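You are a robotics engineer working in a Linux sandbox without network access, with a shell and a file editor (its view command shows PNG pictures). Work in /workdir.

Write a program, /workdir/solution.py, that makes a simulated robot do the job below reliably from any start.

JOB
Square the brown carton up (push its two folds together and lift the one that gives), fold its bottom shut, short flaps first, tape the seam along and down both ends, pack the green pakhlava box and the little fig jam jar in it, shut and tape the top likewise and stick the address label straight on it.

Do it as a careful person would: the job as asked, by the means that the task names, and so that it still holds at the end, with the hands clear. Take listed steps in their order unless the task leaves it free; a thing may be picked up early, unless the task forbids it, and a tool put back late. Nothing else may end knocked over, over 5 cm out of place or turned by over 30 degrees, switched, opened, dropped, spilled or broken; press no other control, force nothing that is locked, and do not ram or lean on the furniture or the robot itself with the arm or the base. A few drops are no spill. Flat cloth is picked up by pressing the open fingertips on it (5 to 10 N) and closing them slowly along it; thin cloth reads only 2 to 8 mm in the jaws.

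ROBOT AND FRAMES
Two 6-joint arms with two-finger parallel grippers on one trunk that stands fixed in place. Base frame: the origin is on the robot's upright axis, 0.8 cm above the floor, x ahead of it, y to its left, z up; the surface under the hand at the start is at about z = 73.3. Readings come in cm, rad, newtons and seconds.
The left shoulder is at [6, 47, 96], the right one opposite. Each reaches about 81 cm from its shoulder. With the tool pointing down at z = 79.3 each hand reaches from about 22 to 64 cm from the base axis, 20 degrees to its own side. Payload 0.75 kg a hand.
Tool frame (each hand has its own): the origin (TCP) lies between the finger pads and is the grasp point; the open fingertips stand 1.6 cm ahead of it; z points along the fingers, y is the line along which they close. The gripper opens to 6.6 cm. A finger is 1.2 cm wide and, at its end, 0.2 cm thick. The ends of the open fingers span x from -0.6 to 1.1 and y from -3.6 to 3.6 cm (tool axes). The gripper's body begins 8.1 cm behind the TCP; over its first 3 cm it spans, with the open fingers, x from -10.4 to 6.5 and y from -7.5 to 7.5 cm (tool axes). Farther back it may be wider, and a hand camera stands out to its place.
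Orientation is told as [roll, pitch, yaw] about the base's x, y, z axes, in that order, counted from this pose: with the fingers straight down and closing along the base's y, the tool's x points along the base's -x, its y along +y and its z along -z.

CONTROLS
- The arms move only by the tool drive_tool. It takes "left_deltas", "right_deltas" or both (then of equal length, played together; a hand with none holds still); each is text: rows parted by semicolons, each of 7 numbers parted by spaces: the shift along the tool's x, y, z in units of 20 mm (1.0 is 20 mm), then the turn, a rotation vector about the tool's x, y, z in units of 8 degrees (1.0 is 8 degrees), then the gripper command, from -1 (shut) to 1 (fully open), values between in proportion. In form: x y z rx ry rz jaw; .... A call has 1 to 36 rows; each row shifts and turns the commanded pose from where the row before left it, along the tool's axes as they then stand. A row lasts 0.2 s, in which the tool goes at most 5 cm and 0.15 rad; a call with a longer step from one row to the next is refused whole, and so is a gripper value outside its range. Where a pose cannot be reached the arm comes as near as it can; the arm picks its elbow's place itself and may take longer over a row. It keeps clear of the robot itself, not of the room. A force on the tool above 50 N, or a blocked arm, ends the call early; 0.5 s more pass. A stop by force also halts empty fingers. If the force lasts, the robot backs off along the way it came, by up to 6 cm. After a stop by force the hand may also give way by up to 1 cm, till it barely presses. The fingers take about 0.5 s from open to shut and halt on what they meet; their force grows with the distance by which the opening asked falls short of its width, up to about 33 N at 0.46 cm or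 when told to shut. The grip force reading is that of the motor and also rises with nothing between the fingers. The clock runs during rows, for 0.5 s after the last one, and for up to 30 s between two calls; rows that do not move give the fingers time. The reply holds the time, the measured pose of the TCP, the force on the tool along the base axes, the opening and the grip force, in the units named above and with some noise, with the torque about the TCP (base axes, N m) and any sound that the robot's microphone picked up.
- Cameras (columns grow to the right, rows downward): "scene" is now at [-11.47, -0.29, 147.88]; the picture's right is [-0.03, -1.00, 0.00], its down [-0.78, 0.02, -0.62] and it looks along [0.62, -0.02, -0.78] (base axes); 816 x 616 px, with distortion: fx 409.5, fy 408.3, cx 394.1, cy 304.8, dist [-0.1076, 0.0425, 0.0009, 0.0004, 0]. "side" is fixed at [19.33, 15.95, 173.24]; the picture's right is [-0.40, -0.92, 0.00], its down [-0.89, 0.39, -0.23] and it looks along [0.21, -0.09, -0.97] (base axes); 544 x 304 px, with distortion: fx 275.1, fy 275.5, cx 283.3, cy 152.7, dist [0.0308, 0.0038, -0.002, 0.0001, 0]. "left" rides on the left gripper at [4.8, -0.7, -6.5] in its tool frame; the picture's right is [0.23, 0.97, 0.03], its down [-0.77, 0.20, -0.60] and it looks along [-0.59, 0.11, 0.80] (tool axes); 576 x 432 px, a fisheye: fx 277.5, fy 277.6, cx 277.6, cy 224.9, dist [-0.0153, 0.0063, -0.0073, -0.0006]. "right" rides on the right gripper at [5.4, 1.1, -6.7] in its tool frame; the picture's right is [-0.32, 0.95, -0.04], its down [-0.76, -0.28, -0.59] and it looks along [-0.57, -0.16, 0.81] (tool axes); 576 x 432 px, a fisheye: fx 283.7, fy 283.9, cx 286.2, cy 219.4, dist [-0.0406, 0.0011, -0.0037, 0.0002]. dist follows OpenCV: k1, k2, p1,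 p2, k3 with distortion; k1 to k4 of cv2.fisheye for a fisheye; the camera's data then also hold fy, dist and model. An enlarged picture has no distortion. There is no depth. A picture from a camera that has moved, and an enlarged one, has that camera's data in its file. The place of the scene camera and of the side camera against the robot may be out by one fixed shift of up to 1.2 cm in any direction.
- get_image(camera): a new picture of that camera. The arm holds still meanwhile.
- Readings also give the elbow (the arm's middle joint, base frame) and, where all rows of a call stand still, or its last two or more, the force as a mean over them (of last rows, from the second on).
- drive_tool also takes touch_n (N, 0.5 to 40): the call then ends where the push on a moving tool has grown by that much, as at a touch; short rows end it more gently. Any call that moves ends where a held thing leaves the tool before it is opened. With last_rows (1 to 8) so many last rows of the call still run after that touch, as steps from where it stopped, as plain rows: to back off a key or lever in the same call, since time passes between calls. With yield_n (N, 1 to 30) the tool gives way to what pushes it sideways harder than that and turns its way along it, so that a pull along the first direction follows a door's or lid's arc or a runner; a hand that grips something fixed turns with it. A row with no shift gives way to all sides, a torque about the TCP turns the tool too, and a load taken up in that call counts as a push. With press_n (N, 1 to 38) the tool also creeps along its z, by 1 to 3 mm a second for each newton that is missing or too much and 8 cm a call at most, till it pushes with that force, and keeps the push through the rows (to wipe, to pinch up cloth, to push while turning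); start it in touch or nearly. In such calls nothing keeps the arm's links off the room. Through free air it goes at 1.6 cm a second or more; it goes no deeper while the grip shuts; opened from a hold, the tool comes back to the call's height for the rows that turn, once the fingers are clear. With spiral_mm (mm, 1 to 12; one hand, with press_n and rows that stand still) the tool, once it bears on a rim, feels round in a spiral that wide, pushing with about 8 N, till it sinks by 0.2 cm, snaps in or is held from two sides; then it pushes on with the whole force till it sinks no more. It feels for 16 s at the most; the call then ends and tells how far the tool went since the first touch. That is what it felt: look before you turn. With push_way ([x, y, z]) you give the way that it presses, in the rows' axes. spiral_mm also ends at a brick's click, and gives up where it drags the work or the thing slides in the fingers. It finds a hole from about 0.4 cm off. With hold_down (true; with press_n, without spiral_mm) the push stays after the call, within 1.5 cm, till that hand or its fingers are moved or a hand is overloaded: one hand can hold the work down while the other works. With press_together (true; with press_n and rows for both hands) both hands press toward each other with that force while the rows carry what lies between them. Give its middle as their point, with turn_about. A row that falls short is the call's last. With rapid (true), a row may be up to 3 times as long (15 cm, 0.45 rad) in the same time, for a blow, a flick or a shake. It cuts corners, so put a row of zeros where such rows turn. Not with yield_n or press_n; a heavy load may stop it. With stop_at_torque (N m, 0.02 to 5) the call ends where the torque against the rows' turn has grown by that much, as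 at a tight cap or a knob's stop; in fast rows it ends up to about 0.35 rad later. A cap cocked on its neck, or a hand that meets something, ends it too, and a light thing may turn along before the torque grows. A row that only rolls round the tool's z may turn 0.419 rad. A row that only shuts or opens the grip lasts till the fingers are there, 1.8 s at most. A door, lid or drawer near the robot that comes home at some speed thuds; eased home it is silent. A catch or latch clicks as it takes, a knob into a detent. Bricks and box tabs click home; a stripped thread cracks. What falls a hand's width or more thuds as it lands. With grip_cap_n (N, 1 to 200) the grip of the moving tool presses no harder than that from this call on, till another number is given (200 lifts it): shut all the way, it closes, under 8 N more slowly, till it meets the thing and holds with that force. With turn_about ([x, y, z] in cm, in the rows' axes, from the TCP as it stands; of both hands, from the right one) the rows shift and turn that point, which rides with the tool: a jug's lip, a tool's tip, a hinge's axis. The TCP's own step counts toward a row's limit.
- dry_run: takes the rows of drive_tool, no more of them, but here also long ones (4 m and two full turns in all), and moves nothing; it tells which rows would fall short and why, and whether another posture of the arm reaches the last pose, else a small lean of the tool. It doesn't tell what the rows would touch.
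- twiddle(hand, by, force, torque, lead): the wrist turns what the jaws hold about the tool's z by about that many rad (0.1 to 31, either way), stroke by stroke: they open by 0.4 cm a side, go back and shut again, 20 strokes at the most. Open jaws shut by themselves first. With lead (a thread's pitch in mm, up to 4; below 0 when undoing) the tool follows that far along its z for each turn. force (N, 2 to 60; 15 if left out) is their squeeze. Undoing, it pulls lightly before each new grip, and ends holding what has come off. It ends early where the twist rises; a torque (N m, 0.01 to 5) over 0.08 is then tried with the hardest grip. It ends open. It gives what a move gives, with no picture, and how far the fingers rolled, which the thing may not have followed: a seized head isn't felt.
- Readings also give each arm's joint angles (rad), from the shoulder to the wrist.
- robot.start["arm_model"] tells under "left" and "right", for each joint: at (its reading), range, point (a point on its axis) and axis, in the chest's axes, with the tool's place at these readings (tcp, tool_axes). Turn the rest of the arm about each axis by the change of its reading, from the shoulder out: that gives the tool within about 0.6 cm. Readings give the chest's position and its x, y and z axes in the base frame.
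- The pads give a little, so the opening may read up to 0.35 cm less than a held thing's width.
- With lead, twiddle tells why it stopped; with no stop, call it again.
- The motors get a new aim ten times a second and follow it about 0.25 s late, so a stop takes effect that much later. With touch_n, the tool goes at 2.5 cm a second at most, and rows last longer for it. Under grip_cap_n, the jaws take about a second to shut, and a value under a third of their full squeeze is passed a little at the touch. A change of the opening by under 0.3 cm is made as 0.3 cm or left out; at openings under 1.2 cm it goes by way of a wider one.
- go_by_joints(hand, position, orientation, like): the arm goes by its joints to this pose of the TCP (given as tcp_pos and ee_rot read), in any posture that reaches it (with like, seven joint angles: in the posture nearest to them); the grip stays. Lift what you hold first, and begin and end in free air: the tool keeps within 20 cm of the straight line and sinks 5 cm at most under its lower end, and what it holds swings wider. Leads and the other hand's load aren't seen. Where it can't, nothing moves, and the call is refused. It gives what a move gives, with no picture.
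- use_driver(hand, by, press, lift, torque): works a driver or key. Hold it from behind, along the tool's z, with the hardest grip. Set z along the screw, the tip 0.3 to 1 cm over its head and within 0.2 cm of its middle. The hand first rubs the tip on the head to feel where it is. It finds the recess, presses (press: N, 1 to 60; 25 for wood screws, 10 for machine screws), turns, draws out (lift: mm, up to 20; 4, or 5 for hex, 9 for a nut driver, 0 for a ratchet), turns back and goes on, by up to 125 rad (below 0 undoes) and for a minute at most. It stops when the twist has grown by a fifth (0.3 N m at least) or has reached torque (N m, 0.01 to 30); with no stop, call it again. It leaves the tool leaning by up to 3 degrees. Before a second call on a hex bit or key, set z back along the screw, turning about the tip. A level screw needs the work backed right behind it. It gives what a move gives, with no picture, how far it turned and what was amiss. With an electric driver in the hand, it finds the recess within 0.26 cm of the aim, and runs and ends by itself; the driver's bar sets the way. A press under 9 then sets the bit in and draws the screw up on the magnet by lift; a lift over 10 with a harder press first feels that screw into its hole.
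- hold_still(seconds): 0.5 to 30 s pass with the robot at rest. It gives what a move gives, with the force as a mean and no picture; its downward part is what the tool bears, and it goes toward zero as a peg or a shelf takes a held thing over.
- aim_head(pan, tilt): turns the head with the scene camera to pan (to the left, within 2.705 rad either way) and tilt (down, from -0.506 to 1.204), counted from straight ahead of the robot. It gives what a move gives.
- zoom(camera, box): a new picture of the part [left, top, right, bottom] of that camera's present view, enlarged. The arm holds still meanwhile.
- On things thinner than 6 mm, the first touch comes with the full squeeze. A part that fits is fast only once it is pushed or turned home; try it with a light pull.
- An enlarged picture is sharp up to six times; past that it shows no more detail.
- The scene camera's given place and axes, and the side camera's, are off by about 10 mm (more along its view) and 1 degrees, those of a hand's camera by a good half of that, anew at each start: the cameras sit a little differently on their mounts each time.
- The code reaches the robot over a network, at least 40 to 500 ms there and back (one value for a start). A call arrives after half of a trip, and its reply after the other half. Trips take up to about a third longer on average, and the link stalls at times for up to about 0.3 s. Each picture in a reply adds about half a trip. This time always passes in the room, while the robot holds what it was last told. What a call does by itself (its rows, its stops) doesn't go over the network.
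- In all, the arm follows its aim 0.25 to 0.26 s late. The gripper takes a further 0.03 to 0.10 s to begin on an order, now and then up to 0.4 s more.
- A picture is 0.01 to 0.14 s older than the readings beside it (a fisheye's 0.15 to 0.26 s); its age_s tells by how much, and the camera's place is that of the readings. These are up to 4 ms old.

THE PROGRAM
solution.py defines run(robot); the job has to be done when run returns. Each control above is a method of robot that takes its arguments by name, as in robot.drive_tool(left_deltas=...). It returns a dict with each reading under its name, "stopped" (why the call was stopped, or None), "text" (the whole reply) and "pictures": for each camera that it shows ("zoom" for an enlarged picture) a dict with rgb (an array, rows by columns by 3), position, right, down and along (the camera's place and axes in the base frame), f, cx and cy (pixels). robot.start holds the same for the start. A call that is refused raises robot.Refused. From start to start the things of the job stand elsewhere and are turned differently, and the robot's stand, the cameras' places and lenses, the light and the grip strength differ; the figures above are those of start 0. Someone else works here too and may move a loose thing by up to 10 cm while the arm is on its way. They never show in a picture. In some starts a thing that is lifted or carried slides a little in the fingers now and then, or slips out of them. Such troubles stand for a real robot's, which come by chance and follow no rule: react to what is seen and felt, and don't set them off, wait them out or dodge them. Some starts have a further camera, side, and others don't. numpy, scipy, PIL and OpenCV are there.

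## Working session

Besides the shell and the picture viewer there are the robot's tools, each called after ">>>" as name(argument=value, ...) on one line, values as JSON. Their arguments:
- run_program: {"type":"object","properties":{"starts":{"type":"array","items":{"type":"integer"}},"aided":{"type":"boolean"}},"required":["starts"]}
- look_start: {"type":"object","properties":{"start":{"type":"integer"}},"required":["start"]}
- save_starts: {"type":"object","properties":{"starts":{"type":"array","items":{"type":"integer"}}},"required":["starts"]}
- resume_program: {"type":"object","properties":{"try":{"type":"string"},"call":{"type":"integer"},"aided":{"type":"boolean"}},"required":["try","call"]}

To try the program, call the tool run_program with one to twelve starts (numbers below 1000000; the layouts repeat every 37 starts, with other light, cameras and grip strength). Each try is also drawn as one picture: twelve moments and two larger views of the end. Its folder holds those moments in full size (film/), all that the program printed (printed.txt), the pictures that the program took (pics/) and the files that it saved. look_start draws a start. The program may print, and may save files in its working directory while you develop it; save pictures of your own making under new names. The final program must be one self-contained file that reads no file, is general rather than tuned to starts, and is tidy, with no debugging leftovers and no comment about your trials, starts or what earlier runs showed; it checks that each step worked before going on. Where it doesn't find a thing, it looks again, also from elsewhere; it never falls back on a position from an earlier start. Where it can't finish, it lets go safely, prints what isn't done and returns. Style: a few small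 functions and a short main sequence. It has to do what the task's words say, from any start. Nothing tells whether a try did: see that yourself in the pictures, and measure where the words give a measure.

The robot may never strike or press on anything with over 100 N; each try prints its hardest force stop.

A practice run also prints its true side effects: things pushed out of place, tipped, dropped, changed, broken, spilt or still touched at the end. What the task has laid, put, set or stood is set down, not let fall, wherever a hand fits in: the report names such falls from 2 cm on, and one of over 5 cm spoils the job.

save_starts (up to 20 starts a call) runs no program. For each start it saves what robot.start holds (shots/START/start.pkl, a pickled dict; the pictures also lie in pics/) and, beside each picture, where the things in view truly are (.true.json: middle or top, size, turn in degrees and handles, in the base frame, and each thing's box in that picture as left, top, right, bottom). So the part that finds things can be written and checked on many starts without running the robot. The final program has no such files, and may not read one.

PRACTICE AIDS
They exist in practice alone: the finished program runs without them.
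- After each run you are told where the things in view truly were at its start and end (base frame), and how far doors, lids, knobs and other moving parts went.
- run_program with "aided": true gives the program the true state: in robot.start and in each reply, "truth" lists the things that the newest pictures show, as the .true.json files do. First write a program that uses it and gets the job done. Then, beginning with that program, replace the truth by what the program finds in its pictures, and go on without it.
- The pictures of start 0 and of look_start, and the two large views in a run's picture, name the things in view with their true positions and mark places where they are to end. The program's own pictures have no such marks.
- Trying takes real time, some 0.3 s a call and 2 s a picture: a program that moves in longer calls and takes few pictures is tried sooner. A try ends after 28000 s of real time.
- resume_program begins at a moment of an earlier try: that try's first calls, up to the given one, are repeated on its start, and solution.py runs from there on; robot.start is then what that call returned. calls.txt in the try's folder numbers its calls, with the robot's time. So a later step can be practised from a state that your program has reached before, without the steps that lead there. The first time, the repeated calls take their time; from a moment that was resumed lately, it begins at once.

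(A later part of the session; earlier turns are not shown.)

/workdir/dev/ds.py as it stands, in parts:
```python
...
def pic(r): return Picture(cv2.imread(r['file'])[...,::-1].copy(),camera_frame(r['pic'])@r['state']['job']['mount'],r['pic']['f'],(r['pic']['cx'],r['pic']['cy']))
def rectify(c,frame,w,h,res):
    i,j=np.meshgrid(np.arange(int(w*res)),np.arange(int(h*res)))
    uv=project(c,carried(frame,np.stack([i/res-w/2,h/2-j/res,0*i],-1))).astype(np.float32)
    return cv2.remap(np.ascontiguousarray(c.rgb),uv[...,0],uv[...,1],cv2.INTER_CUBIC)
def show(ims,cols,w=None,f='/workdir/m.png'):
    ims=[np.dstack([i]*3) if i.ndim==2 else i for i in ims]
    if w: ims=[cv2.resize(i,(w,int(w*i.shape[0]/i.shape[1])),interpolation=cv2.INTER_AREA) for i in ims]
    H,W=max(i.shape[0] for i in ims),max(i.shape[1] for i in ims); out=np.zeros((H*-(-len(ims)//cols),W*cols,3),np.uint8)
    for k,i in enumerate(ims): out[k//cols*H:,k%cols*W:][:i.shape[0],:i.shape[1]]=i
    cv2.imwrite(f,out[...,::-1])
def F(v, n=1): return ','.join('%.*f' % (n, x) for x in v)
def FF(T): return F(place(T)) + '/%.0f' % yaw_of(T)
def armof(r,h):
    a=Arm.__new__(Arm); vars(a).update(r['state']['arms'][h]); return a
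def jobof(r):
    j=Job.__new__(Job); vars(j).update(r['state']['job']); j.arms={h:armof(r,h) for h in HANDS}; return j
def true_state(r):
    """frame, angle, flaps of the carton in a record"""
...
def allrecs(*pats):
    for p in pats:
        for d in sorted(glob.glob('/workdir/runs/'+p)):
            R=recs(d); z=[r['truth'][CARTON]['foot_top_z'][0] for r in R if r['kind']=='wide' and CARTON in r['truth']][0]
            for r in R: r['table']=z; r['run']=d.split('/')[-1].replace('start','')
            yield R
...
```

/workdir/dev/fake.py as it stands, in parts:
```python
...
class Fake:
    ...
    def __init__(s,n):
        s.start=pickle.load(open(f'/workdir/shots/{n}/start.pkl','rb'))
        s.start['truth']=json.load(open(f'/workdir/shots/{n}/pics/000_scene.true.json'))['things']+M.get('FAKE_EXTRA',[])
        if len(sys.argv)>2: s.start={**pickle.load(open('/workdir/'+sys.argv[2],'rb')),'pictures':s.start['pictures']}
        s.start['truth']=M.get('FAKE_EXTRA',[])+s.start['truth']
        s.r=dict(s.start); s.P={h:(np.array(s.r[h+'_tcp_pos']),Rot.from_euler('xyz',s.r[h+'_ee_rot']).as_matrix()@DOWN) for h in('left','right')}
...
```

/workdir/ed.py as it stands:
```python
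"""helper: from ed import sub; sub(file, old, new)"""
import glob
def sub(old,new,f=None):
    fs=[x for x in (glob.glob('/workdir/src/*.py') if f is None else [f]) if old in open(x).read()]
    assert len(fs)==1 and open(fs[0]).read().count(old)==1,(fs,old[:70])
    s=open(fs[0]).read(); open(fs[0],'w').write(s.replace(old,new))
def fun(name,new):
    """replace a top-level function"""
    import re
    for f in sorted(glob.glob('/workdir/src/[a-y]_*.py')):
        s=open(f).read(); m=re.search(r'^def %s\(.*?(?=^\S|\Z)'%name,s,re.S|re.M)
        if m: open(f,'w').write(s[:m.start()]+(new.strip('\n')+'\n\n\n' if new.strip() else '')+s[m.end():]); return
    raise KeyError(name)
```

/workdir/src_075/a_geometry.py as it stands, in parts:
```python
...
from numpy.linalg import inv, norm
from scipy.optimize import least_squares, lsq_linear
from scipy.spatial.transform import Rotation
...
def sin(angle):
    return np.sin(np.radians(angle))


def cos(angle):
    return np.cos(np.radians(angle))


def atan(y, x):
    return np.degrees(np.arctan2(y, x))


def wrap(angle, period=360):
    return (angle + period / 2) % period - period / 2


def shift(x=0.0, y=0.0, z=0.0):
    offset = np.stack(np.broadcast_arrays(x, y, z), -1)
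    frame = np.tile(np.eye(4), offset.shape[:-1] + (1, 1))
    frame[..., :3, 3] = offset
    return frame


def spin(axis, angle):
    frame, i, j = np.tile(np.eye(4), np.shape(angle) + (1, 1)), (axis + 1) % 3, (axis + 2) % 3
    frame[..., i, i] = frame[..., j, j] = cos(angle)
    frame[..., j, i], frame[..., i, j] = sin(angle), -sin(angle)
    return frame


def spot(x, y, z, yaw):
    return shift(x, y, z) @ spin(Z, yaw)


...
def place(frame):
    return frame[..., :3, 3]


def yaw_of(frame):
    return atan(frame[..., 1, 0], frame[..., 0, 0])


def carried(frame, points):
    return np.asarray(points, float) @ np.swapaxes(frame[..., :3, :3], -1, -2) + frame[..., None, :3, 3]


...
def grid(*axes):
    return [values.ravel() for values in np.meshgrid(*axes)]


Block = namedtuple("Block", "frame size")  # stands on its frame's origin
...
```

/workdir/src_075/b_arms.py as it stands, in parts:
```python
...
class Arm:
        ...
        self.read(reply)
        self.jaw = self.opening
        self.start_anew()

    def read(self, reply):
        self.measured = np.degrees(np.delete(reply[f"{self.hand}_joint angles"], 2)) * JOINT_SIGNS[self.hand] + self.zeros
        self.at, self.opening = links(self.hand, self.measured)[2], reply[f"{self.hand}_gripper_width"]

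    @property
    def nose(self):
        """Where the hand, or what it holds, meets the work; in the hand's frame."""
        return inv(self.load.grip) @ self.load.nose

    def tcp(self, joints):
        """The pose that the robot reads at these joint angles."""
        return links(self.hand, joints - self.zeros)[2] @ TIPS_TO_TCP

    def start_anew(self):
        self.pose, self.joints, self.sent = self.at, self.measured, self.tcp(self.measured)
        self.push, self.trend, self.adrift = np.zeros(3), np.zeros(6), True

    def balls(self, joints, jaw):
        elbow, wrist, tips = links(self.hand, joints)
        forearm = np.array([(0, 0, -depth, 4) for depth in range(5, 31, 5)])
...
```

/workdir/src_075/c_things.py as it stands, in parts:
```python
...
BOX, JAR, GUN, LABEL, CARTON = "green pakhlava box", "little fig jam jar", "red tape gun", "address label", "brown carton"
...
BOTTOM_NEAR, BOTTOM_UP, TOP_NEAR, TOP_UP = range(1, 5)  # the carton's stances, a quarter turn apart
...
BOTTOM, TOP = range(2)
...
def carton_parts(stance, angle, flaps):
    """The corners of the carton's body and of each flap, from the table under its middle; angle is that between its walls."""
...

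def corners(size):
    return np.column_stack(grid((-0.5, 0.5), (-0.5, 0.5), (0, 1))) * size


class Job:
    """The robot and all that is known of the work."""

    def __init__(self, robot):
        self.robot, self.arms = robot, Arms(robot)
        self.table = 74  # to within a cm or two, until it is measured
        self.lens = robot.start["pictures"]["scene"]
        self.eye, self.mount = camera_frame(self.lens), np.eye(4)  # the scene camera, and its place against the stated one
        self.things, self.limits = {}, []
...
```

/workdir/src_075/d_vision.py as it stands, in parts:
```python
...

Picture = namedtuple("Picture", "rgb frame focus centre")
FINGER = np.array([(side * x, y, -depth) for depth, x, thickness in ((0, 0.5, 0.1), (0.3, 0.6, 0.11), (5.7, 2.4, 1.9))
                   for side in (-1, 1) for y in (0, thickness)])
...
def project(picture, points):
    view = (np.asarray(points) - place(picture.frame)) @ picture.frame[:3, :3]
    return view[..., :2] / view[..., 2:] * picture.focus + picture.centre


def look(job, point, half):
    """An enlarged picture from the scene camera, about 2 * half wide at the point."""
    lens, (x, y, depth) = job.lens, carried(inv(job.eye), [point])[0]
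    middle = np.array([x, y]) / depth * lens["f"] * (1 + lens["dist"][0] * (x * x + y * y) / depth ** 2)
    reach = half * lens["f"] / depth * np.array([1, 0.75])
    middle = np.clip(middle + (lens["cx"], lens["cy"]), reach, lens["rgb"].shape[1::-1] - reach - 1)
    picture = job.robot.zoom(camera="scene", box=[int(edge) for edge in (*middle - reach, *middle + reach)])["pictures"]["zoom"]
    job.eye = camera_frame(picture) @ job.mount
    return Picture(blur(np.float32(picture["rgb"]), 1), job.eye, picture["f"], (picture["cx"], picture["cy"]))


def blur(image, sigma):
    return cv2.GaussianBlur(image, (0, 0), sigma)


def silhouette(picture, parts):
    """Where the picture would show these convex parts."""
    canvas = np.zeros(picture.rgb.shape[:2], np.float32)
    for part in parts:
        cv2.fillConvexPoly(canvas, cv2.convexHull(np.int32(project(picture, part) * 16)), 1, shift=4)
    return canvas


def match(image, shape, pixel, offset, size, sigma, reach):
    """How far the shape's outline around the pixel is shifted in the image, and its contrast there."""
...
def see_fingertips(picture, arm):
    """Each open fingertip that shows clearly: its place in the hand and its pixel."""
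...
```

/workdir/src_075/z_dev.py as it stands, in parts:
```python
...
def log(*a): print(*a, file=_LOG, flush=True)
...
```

View /workdir/m.png

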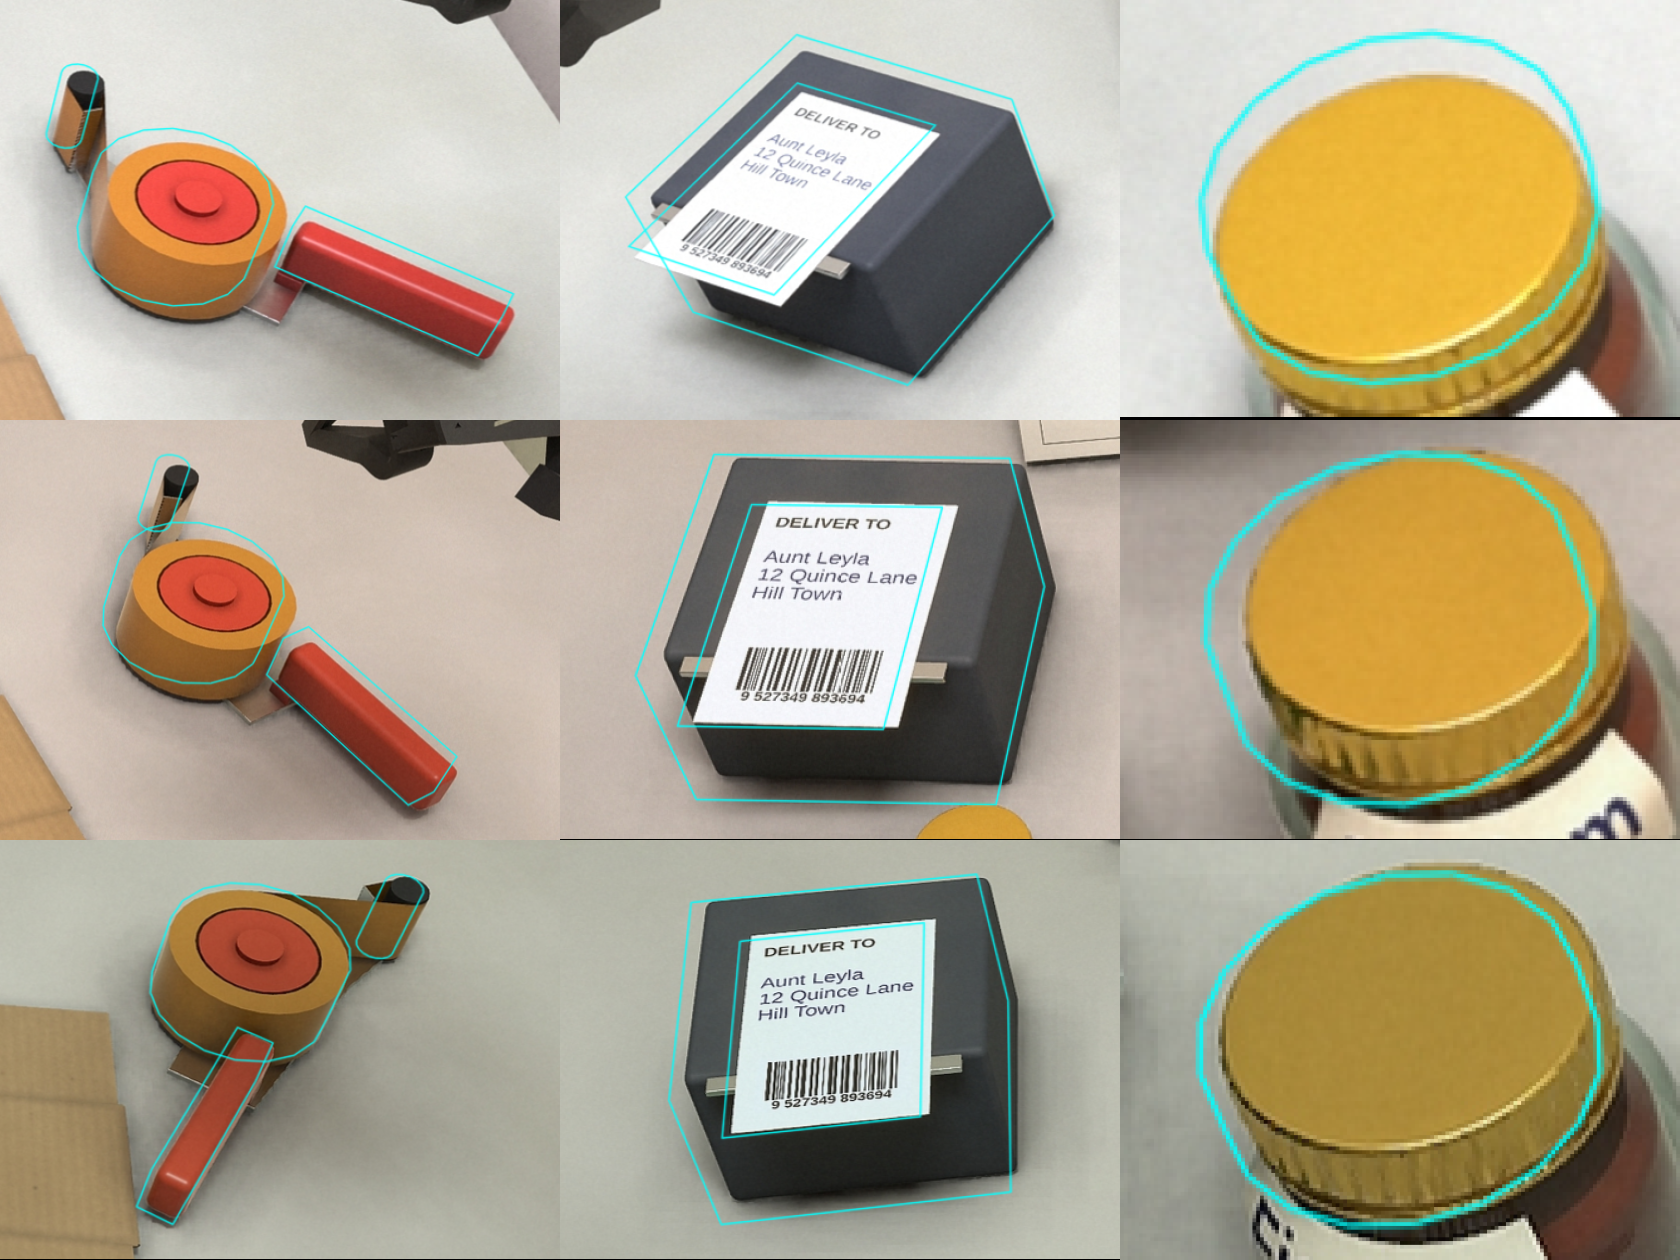

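```bash
cd /workdir && cat > /tmp/e.py <<'EOF'
from ed import *
sub('Picture = namedtuple("Picture", "rgb frame focus centre")','''Picture = namedtuple("Picture", "rgb frame focus centre grey")  # grey: the table's colour
# The least and the most hue, saturation and brightness, all against the table's colour. A label is told by its dark feeder.
COLOURS = {CARTON: ((20, 0.17, -1.3), (85, 0.62, 0.4)), GUN: ((-30, 0.55, -1.2), (67, 3, 0.6)),
           BOX: ((110, 0.25, -1.7), (180, 3, 0.4)), JAR: ((65, 0.55, -0.8), (100, 3, 0.6)), LABEL: ((-180, 0, -5), (180, 0.6, -0.8))}
TURNS = {CARTON: 45, GUN: 180, BOX: 90, JAR: 0, LABEL: 60}  # how far to either side a thing's turn is sought''')
sub('''    return Picture(blur(np.float32(picture["rgb"]), 1), job.eye, picture["f"], (picture["cx"], picture["cy"]))
''','''    return Picture(blur(np.float32(picture["rgb"]), 1), job.eye, picture["f"], (picture["cx"], picture["cy"]), job.grey)
''')
fun('silhouette','''
def silhouette(picture, parts, holes=()):
    """Where the picture would show these convex parts."""
    canvas = np.zeros(picture.rgb.shape[:2], np.float32)
    for i, part in enumerate([*parts, *holes]):
        cv2.fillConvexPoly(canvas, cv2.convexHull(np.int32(project(picture, part) * 16)), float(i < len(parts)), shift=4)
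    return canvas
''')
sub('''def corners(size):
    return np.column_stack(grid((-0.5, 0.5), (-0.5, 0.5), (0, 1))) * size
''','''def corners(size):
    return np.column_stack(grid((-0.5, 0.5), (-0.5, 0.5), (0, 1))) * size


def drum(radius, bottom, top):
    angles, heights = grid(np.arange(0, 360, 15), (bottom, top))
    return np.column_stack([radius * cos(angles), radius * sin(angles), heights])
''')
open('/workdir/src/d_vision.py','a').write('''def rays(picture, pixels):
    return np.insert((pixels - np.array(picture.centre)) / picture.focus, 2, 1, axis=-1) @ picture.frame[:3, :3].T


def level_with(picture, pixel, height):
    """The point at that height which the pixel shows."""
    ray = rays(picture, pixel)
    return place(picture.frame) + ray * (height - place(picture.frame)[Z]) / ray[Z]


def seen_from(frame, picture):
    return picture._replace(frame=inv(frame) @ picture.frame)


def tints(picture):
    red, green, blue = np.moveaxis(np.log((picture.rgb + 4) / (picture.grey + 4)), -1, 0)
    return np.dstack([atan(green - blue, red - green), np.hypot(green - blue, red - green), np.max([red, green, blue], 0)])


def evidence(job, picture, colour):
    """1 where the picture shows the colour, -1 where it is plain, and near 0 where the colour could be hidden."""
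    tint = tints(picture)
    plain = (tint[..., 1] < 0.17) * np.interp(tint[..., 2], [-0.9, -0.5], [0, 1])
    across = np.cross(place(job.edge - picture.frame), job.edge[:3, Y])
    over_table = rays(picture, np.dstack(np.indices(plain.shape)[::-1])) @ across > 0
    return np.float32(np.where(cv2.inRange(tint, *colour) * over_table, 1, -np.maximum(plain, 0.1)))


def best_fit(signs, shape_for, spans):
    """The changes, each within its span, with which the shape best covers the evidence."""
    def cost(changes):
        return np.sum((changes / spans) ** 2) * 30 - np.vdot(shape_for(*changes), signs)

    return differential_evolution(cost, np.outer(spans, [-1, 1]), x0=np.zeros(len(spans)), popsize=6, maxiter=35, tol=0, polish=False, seed=0).x


def outline(job, name, size):
    """The parts of a thing that have its colour, and the holes in them."""
    if name == CARTON:
        return carton_parts(job.stance, size[0], size[1:].reshape(2, 4)), []
    if name == LABEL:
        return [corners((11.7, 10.8, 7.5)) + (0, 3, -7.5)], [corners(size)]
    if name == GUN:
        return [drum(5.5, 0.5, 5.3) + (4.3, 0.75, 0), corners((12.6, 2, 3.3)) + (-8.9, -1.75, 1.25)], []
    return [corners(size) if name == BOX else drum(size[X] / 2, 0.72 * size[Z], size[Z])], []


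def locate(job, name, picture, frame, size, freedoms, rise=0.001):
    """The frame and size that best fit the picture, and how well."""
    def changed(x, y, z, yaw, *amounts):
        return frame @ spot(x, y, z, yaw), size + np.dot(amounts, freedoms)

    def shape(frame, size):
        return silhouette(seen_from(frame, picture), *outline(job, name, size))

    signs, pixel = evidence(job, picture, COLOURS[name]), np.array(picture.rgb.shape[1::-1]) / 2
    middle = np.vstack(outline(job, name, size)[0]).mean(0)
    height, turns = place(frame)[Z] + middle[Z], yaw_of(frame) + np.arange(-TURNS[name], TURNS[name] + 1, 15)
    for reach in (380, 40):
        point = level_with(picture, pixel, height)
        scale = picture.focus / norm(point - place(picture.frame))
        found = [match(signs, shape(spot(*point, yaw) @ shift(*-middle), size), pixel, 0, 601, scale * 0.6, reach) for yaw in turns]
        best = np.argmax([contrast for _, contrast in found])
        pixel = pixel + found[best][0]
    frame = spot(*level_with(picture, pixel, height), turns[best]) @ shift(*-middle)
    frame, size = changed(*best_fit(signs, lambda *changes: shape(*changed(*changes)), [1.5 + rise, 1.5 + rise, rise, 14] + [1] * len(freedoms)))
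    return frame, size, match(signs, shape(frame, size), pixel, 0, 901, scale * 0.2, 0)[1]


''')
sub("from scipy.optimize import least_squares","from scipy.optimize import differential_evolution, least_squares")
EOF
PYTHONPATH=. python3 /tmp/e.py
sed -i "s/^def pic(r): return Picture(cv2.imread(r\['file'\])\[...,::-1\].copy(),\(.*\))$/def pic(r): return Picture(cv2.imread(r['file'])[...,::-1].copy(),\1,r.get('grey',0))/" dev/ds.py
cat >> dev/ds.py <<'EOF'
def prep(R):
    w=[r for r in R if r['kind']=='wide'][1]; P=pic(w); t=rectify(P,spot(50,-5,74,-90),110,34,2).reshape(-1,3); grey=np.float32(np.median(t[t.min(1)>np.median(t.min(1))],0))
    for r in R: r['grey']=grey
    P=fpic(w); t=tints(P); s=np.float32(np.where(t[...,2]>-.45,1,-1))
    x,yaw=best_fit(s,lambda x,yaw: silhouette(P,[np.vstack([carried(spot(26+x,-5,w['table'],yaw),[(0,-45,0),(0,45,0)]),[(50,-50,74),(50,40,74)]])]),[10,10])
    for r in R: r['edge']=spot(26+x,-5,w['table'],yaw)
def fpic(r): P=pic(r); return P._replace(rgb=blur(np.float32(P.rgb),1))
def vjob(r):
    j=jobof(r); j.edge=r['edge']; j.table=r['table']; return j
EOF
cat > /tmp/a.py <<'EOF'
exec(open('/workdir/dev/ds.py').read())
import time
for R in allrecs(*sys.argv[1:]):
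    prep(R); w=[r for r in R if r['kind']=='wide'][1]; j=vjob(w); z=w['table']; t0=time.time()
    out=[w['run'],'edge',FF(w['edge'])[:4],'%.0f'%yaw_of(w['edge'])]
    for r in (w,[r for r in R if r['kind']==CARTON][0]):
        f,s,q=locate(j,CARTON,fpic(r),spot(0,0,74,-80),np.r_[2,np.zeros(8)],np.zeros((0,9)),2.5); T=true_state(r)[0]
        out+=['C',F(place(f-T)),'%.1f q%.2f'%(yaw_of(f)-yaw_of(T),q)]
    for nm,k,yaw,size in((GUN,'G',0,(30,12,5.8)),(LABEL,'L',-90,(7.6,11.4,0)),(BOX,'B',0,(12,5.5,3.35)),(JAR,'J',0,(4.7,4.7,5))):
        size=np.array(size); f,s,q=locate(j,nm,fpic(w),spot(0,0,z+7.5*(nm==LABEL),yaw),size,size[None]*.12 if nm in(BOX,JAR) else np.zeros((0,3)))
        t=[r['truth'][nm] for r in R if nm in r['truth'] and r['n']>=w['n']]
        if t: t=t[0]; out+=[k,F(place(f)[:2]-t['centre'][:2]),'' if nm==JAR else '%.1f'%wrap(yaw_of(f)-t['yaw']),'s%.2f'%(s[2]/t['size'][2]) if nm in(BOX,JAR) else '','q%.2f'%q]
    print(*out,'%.0fs'%(time.time()-t0),flush=True)
EOF
export OMP_NUM_THREADS=1 OPENBLAS_NUM_THREADS=1; python3 /tmp/a.py '075*' '069*' > /tmp/o1 & python3 /tmp/a.py '073_start1[13469]' 072_start1 > /tmp/o2; wait; cat /tmp/o1 /tmp/o2
```

```text
075_10 edge 26.0 6 C -0.2,0.2,-0.8 -0.3 q1.64 C -0.6,0.2,-0.5 -0.2 q1.65 G -0.9,0.6 -0.5  q0.83 L -1.1,0.1 0.9  q0.89 B -0.8,0.1 -0.1 s1.00 q1.76 J -0.7,0.3  s0.95 q1.40 6s
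075_2 edge 26.1 3 C 1.0,-0.5,-1.1 -0.4 q1.73 C 0.7,-0.5,-0.8 -0.3 q1.74 G -0.1,-0.3 -0.7  q1.06 L -0.2,-0.8 0.3  q0.73 B 0.4,-0.7 -1.0 s1.06 q1.86 J 0.4,-0.6  s0.98 q1.67 6s
075_4 edge 29.2 3 C 0.5,-0.5,-1.3 -1.8 q1.72 C 0.2,-0.5,-1.0 -1.9 q1.79 G -1.3,-0.1 -1.6  q0.92 L -0.0,-0.5 0.9  q0.77 B 0.3,-0.2 -0.9 s0.97 q1.92 J 0.1,-0.3  s0.98 q1.59 5s
075_7 edge 29.2 0 C -0.4,-0.2,-0.6 -0.5 q1.42 C -0.7,-0.2,-0.4 -0.4 q1.43 G -0.9,-0.2 -1.1  q0.94 L -1.2,-0.3 1.7  q0.56 B -0.4,-0.1 -1.6 s0.95 q1.88 J -0.5,-0.1  s0.94 q1.70 5s
073_11 edge 30.5 -5 C 0.7,-0.4,-0.9 -1.3 q1.62 C 0.4,-0.4,-0.6 -1.3 q1.71 G -0.4,-0.0 -0.6  q0.97 L 0.1,-0.3 -0.6  q0.99 B 0.3,-0.1 -0.5 s1.01 q1.89 J 0.2,-0.2  s0.96 q1.47 6s
073_13 edge 31.6 1 C 0.4,-0.7,-0.3 -1.1 q1.72 C -0.1,-0.6,0.2 -0.9 q1.79 G -0.4,-0.7 -1.4  q0.98 L 0.2,-0.9 0.9  q0.96 B 0.8,-0.4 -0.9 s0.91 q1.88 J 0.3,-0.5  s0.96 q1.60 6s
073_14 edge 27.9 6 C 1.3,0.3,-0.4 1.2 q1.37 C 1.2,0.3,-0.3 1.1 q1.41 G 1.2,0.6 1.2  q0.76 L 0.4,0.2 1.9  q0.80 B 0.7,0.1 0.7 s0.97 q1.91 J 0.9,0.1  s0.94 q1.67 5s
073_16 edge 22.4 -3 C -0.1,-0.4,-0.5 -0.4 q1.57 C -0.4,-0.3,-0.5 -1.0 q1.83 G -0.8,0.1 0.6  q0.81 L -0.8,-0.3 2.4  q0.83 B -0.3,-0.1 0.1 s0.86 q1.93 J -0.7,-0.1  s0.97 q1.72 5s
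073_19 edge 22.9 2 C -0.2,0.3,-1.2 -0.0 q1.60 C -0.5,0.2,-0.8 0.1 q1.63 G -1.2,0.7 0.0  q1.03 L -1.2,0.0 1.7  q0.89 B -0.8,0.2 -0.5 s0.99 q1.80 J -0.9,0.1  s0.94 q1.71 6s
072_1 edge 27.0 5 C 0.9,0.3,-1.1 0.1 q1.87 C 0.4,0.3,-0.5 0.2 q1.90 G -0.3,0.6 -0.5  q0.95 L 0.0,0.4 1.1  q1.03 B 0.1,0.5 0.1 s0.99 q1.90 J 0.1,0.3  s0.93 q1.72 5sTraceback (most recent call last):
  File "/tmp/a.py", line 7, in <module>
    f,s,q=locate(j,CARTON,fpic(r),spot(0,0,74,-80),np.r_[2,np.zeros(8)],np.zeros((0,9)),2.5); T=true_state(r)[0]
          ~~~~~~^^^^^^^^^^^^^^^^^^^^^^^^^^^^^^^^^^^^^^^^^^^^^^^^^^^^^^^^^^^^^^^^^^^^^^^^^^^^
  File "<string>", line 642, in locate
  File "<string>", line 625, in outline
  File "<string>", line 435, in carton_parts
KeyError: 0
```

```bash
cd /workdir && for d in 075_start10 075_start2 075_start4 075_start7 073_start11 073_start13 073_start14 073_start16 073_start19 072_start1; do echo $d $(grep -m1 '^floor' runs/$d/log.txt) $(grep -m1 ' th 7 ' runs/$d/log.txt | sed 's/.*chord//') $(grep -m1 CAL runs/$d/log.txt | sed 's/.*cam [^ ]*//'); done
```

```text
075_start10 floor -19.7,-0.2,0.3 19.4,-0.2,-0.1 drift 4 36.77 36.7,-0.8,1.7 0.20,0.19,-0.09,0.19,2.93,1.52 0.94,0.26,-0.01,-0.84,0.60,1.35
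075_start2 floor -19.5,-0.4,0.5 19.6,-0.2,0.2 drift 5 36.91 36.9,-0.9,1.8 -0.67,0.08,0.10,-0.11,-2.03,-1.25 -0.53,0.11,-0.22,0.21,0.41,0.07
075_start4 floor -19.7,-0.2,0.4 19.5,-0.3,-0.1 drift 11 36.88 36.8,-0.7,1.5 -0.87,0.08,-0.00,0.58,-1.85,-1.10 -0.28,0.12,0.17,-0.58,0.94,-0.20
075_start7 floor -19.5,-0.2,0.5 19.6,-0.1,0.1 drift 9 36.80 36.8,-0.6,1.7 -1.59,0.09,0.09,3.23,0.83,1.28 -1.00,0.10,0.02,2.00,2.50,0.76
073_start11 floor -19.5,-0.3,0.4 19.6,-0.3,0.0 drift 1 36.82 36.8,-0.1,1.5 -0.26,0.03,-0.11,-0.42,-1.48,-2.73 0.40,0.14,0.01,-1.76,0.17,-1.53
073_start13 floor -19.5,-0.3,0.7 19.6,-0.1,0.3 drift 4 36.98 36.9,-0.5,1.8 -2.59,0.08,-0.36,3.55,-1.24,-1.21 -1.21,-0.10,-0.11,1.40,1.72,-0.46
073_start14 floor -19.6,-0.3,0.4 19.6,-0.2,0.3 drift 4 36.95 36.9,-0.9,2.0 -0.05,-0.01,0.08,1.07,-1.81,0.75 -0.58,-0.16,-0.09,3.10,-3.77,1.47
073_start16 floor -19.7,-0.3,0.3 19.5,-0.1,-0.0 drift 5 36.73 36.7,-1.0,1.7 0.25,0.09,0.10,-1.08,0.47,-0.35 0.77,-0.02,0.27,-2.55,0.85,1.09
073_start19 floor -19.7,-0.1,0.3 19.5,-0.2,0.2 drift 8 36.67 36.6,-0.9,1.8 0.70,-0.03,-0.02,-2.01,2.27,4.21 0.56,-0.06,0.03,0.07,2.17,-0.69
072_start1 floor -19.8,0.1,0.4 19.6,-0.3,0.2 drift 5 36.86 36.8,-0.6,1.8 -0.46,-0.03,-0.16,1.59,-0.06,-4.36 -0.50,-0.11,0.03,2.03,-0.05,-1.88
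```

```bash
cd /workdir && cat > /tmp/b.py <<'EOF'
exec(open('/workdir/dev/ds.py').read())
for R in allrecs('075*','073_start1[13469]','072_start1'):
    out=[R[0]['run']]
    for kind,step,h in((GUN,'btape',RIGHT),(CARTON,'square',RIGHT),(BOX,'box',LEFT),(JAR,'jar',LEFT),(LABEL,'label',LEFT)):
        rr=[r for r in R if r['kind']==kind and r['step']==step]
        if len(rr)<2: continue
        r=rr[1]; P=fpic(r); a=armof(r,h); sc=P.focus/norm(place(a.at-P.frame))
        out+=[step]+[F((px-project(P,place(a.at@shift(*t))))/sc,2) for t,px in see_fingertips(P,a)]
    print(*out)
EOF
python3 /tmp/b.py
```

```text
075_10 btape 0.40,0.20 1.47,0.07 square 0.08,0.00 0.08,0.00 box 0.20,0.05 0.15,0.10 jar 0.14,-0.10 label -0.10,-0.05 0.05,0.00
075_2 btape 0.07,-0.07 0.13,-0.07 square 0.00,0.08 0.00,0.00
075_4 btape 0.07,0.48 0.89,0.34 square 0.00,0.08 -0.08,0.00 box 0.00,-0.09 0.00,0.00 jar -0.09,0.14 label -0.05,-0.14 0.05,0.00
075_7 btape 0.21,0.07 0.28,1.18 square 0.08,-0.08 0.00,-0.32 box 0.27,0.11 0.27,0.16 jar 0.05,-0.05 label 0.00,0.16 0.00,0.27
073_11 btape -0.14,0.07 square 0.00,0.00 0.00,-0.23 box 0.05,0.15 -0.05,0.25 jar 0.05,0.05
073_13 btape -0.14,0.07 -0.21,-0.84 square 0.08,-0.16 0.00,-0.25 box 0.00,-0.05 0.00,0.05 jar label -0.20,0.10 -0.15,0.15
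073_14 btape -0.07,0.35 -0.07,0.35 square -0.24,0.08
073_16 btape -0.08,0.25 -0.08,0.25 square 0.00,0.08 -0.08,0.00
073_19 btape -0.27,0.34 -0.34,0.40 square -0.16,0.00 box 0.05,0.11 0.05,0.11 jar
072_1 btape -2.62,0.81 square -0.17,0.17 -0.17,0.17 box -0.10,-0.05 -0.10,0.15 jar 0.04,0.04<string>:542: RuntimeWarning: invalid value encountered in divide
```

```bash
cd /workdir; cat > /tmp/b.py <<'EOF'
exec(open('/workdir/dev/ds.py').read())
import json
for n in range(20):
    T={x['name']:x for x in json.load(open(f'shots/{n}/pics/000_scene.true.json'))['things']}; print(T[BOX]['size'],T[JAR]['size'][1:],end=' ')
ims=[]
for R in allrecs('075_start[47]','073_start1[46]','075_start10'):
    prep(R)
    for kind in(GUN,'held '+GUN,LABEL,JAR):
        rr=[r for r in R if r['kind']==kind]
        if not rr: ims.append(np.zeros((612,816,3),np.uint8)); continue
        r=rr[0]; P=fpic(r); e=evidence(vjob(r),P,COLOURS[kind.replace('held ','')])
        ims.append(np.uint8(P.rgb*.5+np.dstack([e*0,e.clip(0,1),(-e).clip(0,1)])*127)[100:512,130:686])
show([ims[4*i+k] for k in range(4) for i in range(5)],5,340)
EOF
python3 /tmp/b.py
```

```text
[12.7, 5.8, 3.6] [5.1, 4.7] [12.8, 5.9, 3.5] [5.6, 5.2] [12.5, 5.7, 3.1] [5.2, 4.8] [12.0, 5.5, 3.5] [5.5, 5.1] [12.7, 5.8, 3.5] [5.2, 4.8] [11.8, 5.4, 3.5] [5.5, 5.1] [12.2, 5.6, 3.3] [5.1, 4.7] [12.2, 5.6, 3.4] [5.7, 5.2] [12.9, 5.9, 3.2] [5.6, 5.2] [11.3, 5.2, 3.4] [5.4, 5.0] [11.8, 5.4, 3.2] [5.7, 5.3] [12.1, 5.5, 3.2] [5.4, 5.0] [11.2, 5.1, 3.2] [5.7, 5.3] [11.8, 5.4, 3.5] [5.5, 5.1] [11.5, 5.2, 3.2] [5.8, 5.3] [12.8, 5.9, 3.5] [5.2, 4.8] [11.2, 5.1, 3.6] [5.4, 5.0] [12.4, 5.7, 3.2] [5.1, 4.7] [12.9, 5.9, 3.2] [5.7, 5.2] [12.5, 5.7, 3.4] [5.6, 5.2] 
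```

View /workdir/m.png

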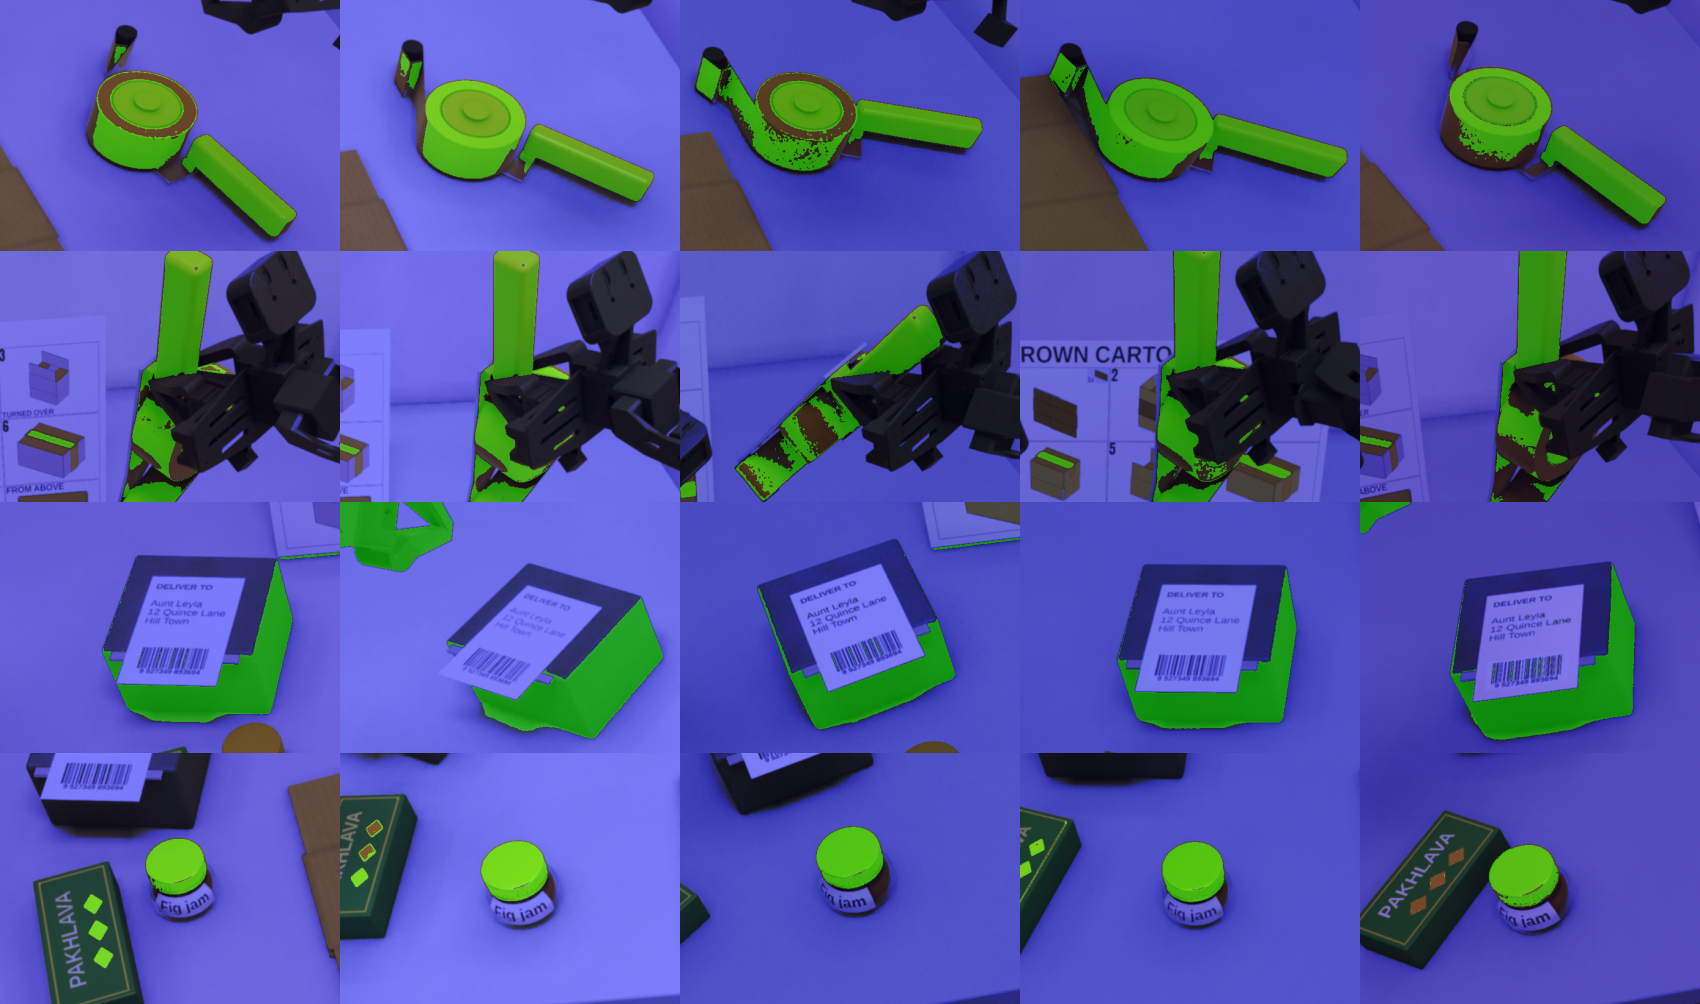

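```bash
cd /workdir && cat > /tmp/e.py <<'EOF'
from ed import *
s=open('/workdir/src/d_vision.py').read()
s=s[:s.index('def rays(picture')]
s+='''def rays(picture, pixels):
    return np.insert((pixels - np.array(picture.centre)) / picture.focus, 2, 1, axis=-1) @ picture.frame[:3, :3].T


def level_with(picture, pixel, height):
    """The point at that height which the pixel shows."""
    ray = rays(picture, pixel)
    return place(picture.frame) + ray * (height - place(picture.frame)[Z]) / ray[Z]


def seen_from(frame, picture):
    return picture._replace(frame=inv(frame) @ picture.frame)


def tints(picture):
    red, green, blue = np.moveaxis(np.log((picture.rgb + 4) / (picture.grey + 4)), -1, 0)
    return np.dstack([atan(green - blue, red - green), np.hypot(green - blue, red - green), np.max([red, green, blue], 0)])


def evidence(job, picture, colour):
    """1 where the picture shows the colour, -1 where it is plain, and near 0 where the colour could be hidden."""
    tint = tints(picture)
    plain = (tint[..., 1] < 0.17) * np.interp(tint[..., 2], [-0.9, -0.5], [0, 1])
    across = np.cross(place(job.edge - picture.frame), job.edge[:3, Y])
    over_table = rays(picture, np.dstack(np.indices(plain.shape)[::-1])) @ across > 0
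    return np.float32(np.where(cv2.inRange(tint, *np.array(colour)) * over_table, 1, -np.maximum(plain, 0.1)))


def best_fit(signs, shape_for, spans):
    """The changes, each within its span, with which the shape best covers the evidence."""
    def cost(changes):
        return 100 * np.sum((changes / spans) ** 2) - np.vdot(shape_for(*changes), signs)

    return differential_evolution(cost, np.outer(spans, [-1, 1]), x0=np.zeros(len(spans)), popsize=6, maxiter=40,
                                  recombination=0.9, tol=0, polish=False, seed=0).x


def locate(job, picture, name, expected, outline, guesses, spans):
    """Seeks a thing all over the picture. Returns its frame, the values for its outline and the contrast along that."""
    def shape(frame, values):
        return silhouette(seen_from(frame, picture), *outline(*values))

    def at_pixel(turn, values):
        middle = np.vstack(outline(*values)[0]).mean(0)
        return spot(*level_with(picture, pixel, place(expected)[Z] + middle[Z]), yaw_of(expected) + turn) @ shift(*-middle), values

    def changed(x, y, yaw, *changes):
        return frame @ spot(x, y, 0, yaw), np.add(values, changes)

    colour, turns = LOOKS[name]
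    signs, pixel = evidence(job, picture, colour), np.array(picture.rgb.shape[1::-1]) / 2
    options = [(turn, values) for turn in range(-turns, turns + 1, 15) for values in guesses]
    for reach in (380, 50):
        scale = picture.focus / norm(place(at_pixel(*options[0])[0] - picture.frame))
        found = [(*match(signs, shape(*at_pixel(*option)), pixel, 0, 701, 0.6 * scale, reach), option) for option in options]
        offset, _, option = max(found, key=lambda result: result[1])
        pixel = pixel + offset
    frame, values = at_pixel(*option)
    frame, values = changed(*best_fit(signs, lambda *changes: shape(*changed(*changes)), [1.5, 1.5, 14, *spans]))
    return frame, values, match(signs, shape(frame, values), pixel, 0, 901, 0.2 * scale, 0)[1]


def see_carton(job, picture):
    def outline(angle, *upper_flaps):
        flaps = job.flaps.copy()
        flaps[job.upper_end] = upper_flaps
        return carton_parts(job.stance, max(angle, 2), flaps), []

    angles = range(2, 120, 22) if job.stance == BOTTOM_NEAR else [job.angle]
    spans = [15 if job.flaps[BOTTOM, 0] < 80 else 0.01] + [0.01 if job.stance % 2 else 45] * 4
    return locate(job, picture, CARTON, job.carton, outline, [(angle, *job.upper_flaps) for angle in angles], spans)


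def see_thing(job, picture, name):
    def outline(width, height):
        size = thing.size * (width, width, height)
        if name == LABEL:
            return [corners((11.7, 10.8, 7.5)) + (0, 3, -7.5)], [corners(size)]
        return {GUN: GUN_OUTLINE[:2], BOX: [corners(size)], JAR: [drum(size[X] / 2, 0.7 * size[Z], size[Z])]}[name], []

    thing = job.things[name]
    return locate(job, picture, name, thing.frame, outline, [(1, 1)], {BOX: (0.1, 0.1), JAR: (0.1, 0.001)}.get(name, (0.001, 0.001)))


'''
open('/workdir/src/d_vision.py','w').write(s)
i=s.index('# The least and the most'); j=s.index('FINGER =')
sub(s[i:j],'''# Colours: the least and the most hue, saturation and brightness, all against the table's.
BROWN, RED = ((20, 0.17, -1.3), (85, 0.62, 0.4)), ((-35, 0.5, -1.2), (30, 3, 0.7))
GREEN, YELLOW = ((110, 0.25, -1.7), (180, 3, 0.4)), ((65, 0.55, -0.8), (100, 3, 0.6))
DARK, WARM = ((-180, 0, -5), (180, 0.5, -0.38)), ((-35, 0.22, -1.2), (85, 3, 0.7))
# The colour that tells a thing (a label by its feeder), and how far to either side its turn is sought.
LOOKS = {CARTON: (BROWN, 45), GUN: (RED, 180), BOX: (GREEN, 90), JAR: (YELLOW, 0), LABEL: (DARK, 60)}
''')
sub('''    @property
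    def upper_flaps(self):
        return self.flaps[TOP if self.stance == TOP_UP else BOTTOM]
''','''    @property
    def upper_end(self):
        return TOP if self.stance == TOP_UP else BOTTOM

    @property
    def upper_flaps(self):
        return self.flaps[self.upper_end]
''')
sub('''class Job:''','''# The red handle and hub, then the roll and the roller with the blade.
GUN_OUTLINE = [corners((12.6, 2, 3.3)) + (-8.9, -1.75, 1.25), drum(3.75, 5.3, 5.4) + (4.3, 0.75, 0),
               drum(5.5, 0.5, 5.3) + (4.3, 0.75, 0), np.vstack([drum(1.2, 0.5, 5.3) + (14.15, -5.05, 0), drum(0.1, 0.5, 5.3) + (12.5, -2.7, 0)])]


class Job:''')
EOF
PYTHONPATH=. python3 /tmp/e.py
cat > /tmp/a.py <<'EOF'
exec(open('/workdir/dev/ds.py').read())
import time
res=[]
for R in allrecs(*sys.argv[2:]):
    prep(R); last=None; t0=time.time()
    for r in R:
        nm=r['kind']
        if nm not in LOOKS or nm not in r['truth']: continue
        dup=last==(nm,r['n']-1); last=(nm,r['n'])
        if dup: continue
        j=vjob(r)
        if nm==CARTON:
            f,v,q=see_carton(j,fpic(r)); T,th,fl=true_state(r); tv=np.r_[th,fl[j.upper_end]]
        else:
            t=r['truth'][nm]; T=spot(*t['centre'][:2],j.table+7.5*(nm==LABEL),t['yaw']); tv=np.ones(2)
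            j.things[nm]=Block(T@spin(Z,7),np.array(t['size'])*((.87,.87,1) if nm==JAR else 1)); f,v,q=see_thing(j,fpic(r),nm)
        res.append(dict(run=r['run'],n=r['n'],step=r['step'],nm=nm,f=f,v=v,q=q,T=T,tv=tv,ex=np.r_[j.angle,j.upper_flaps]))
    print(r['run'],len(res),time.time()-t0,flush=True); pickle.dump(res,open(sys.argv[1],'wb'))
EOF
export OMP_NUM_THREADS=1 OPENBLAS_NUM_THREADS=1; (python3 /tmp/a.py /tmp/r1.pkl '075*' > /tmp/o1 2>&1 &) ; timeout 560 python3 /tmp/a.py /tmp/r2.pkl '073_start1[3]' '073_start1[469]' > /tmp/o2 2>&1; cat /tmp/o1 /tmp/o2
```

```text
075_10 65 104.188716173172
075_2 91 48.734174966812134
075_4 155 102.4317741394043
073_13 65 101.92824697494507
073_14 93 50.02904915809631
073_16 116 44.63252663612366
073_19 179 103.78195571899414
```

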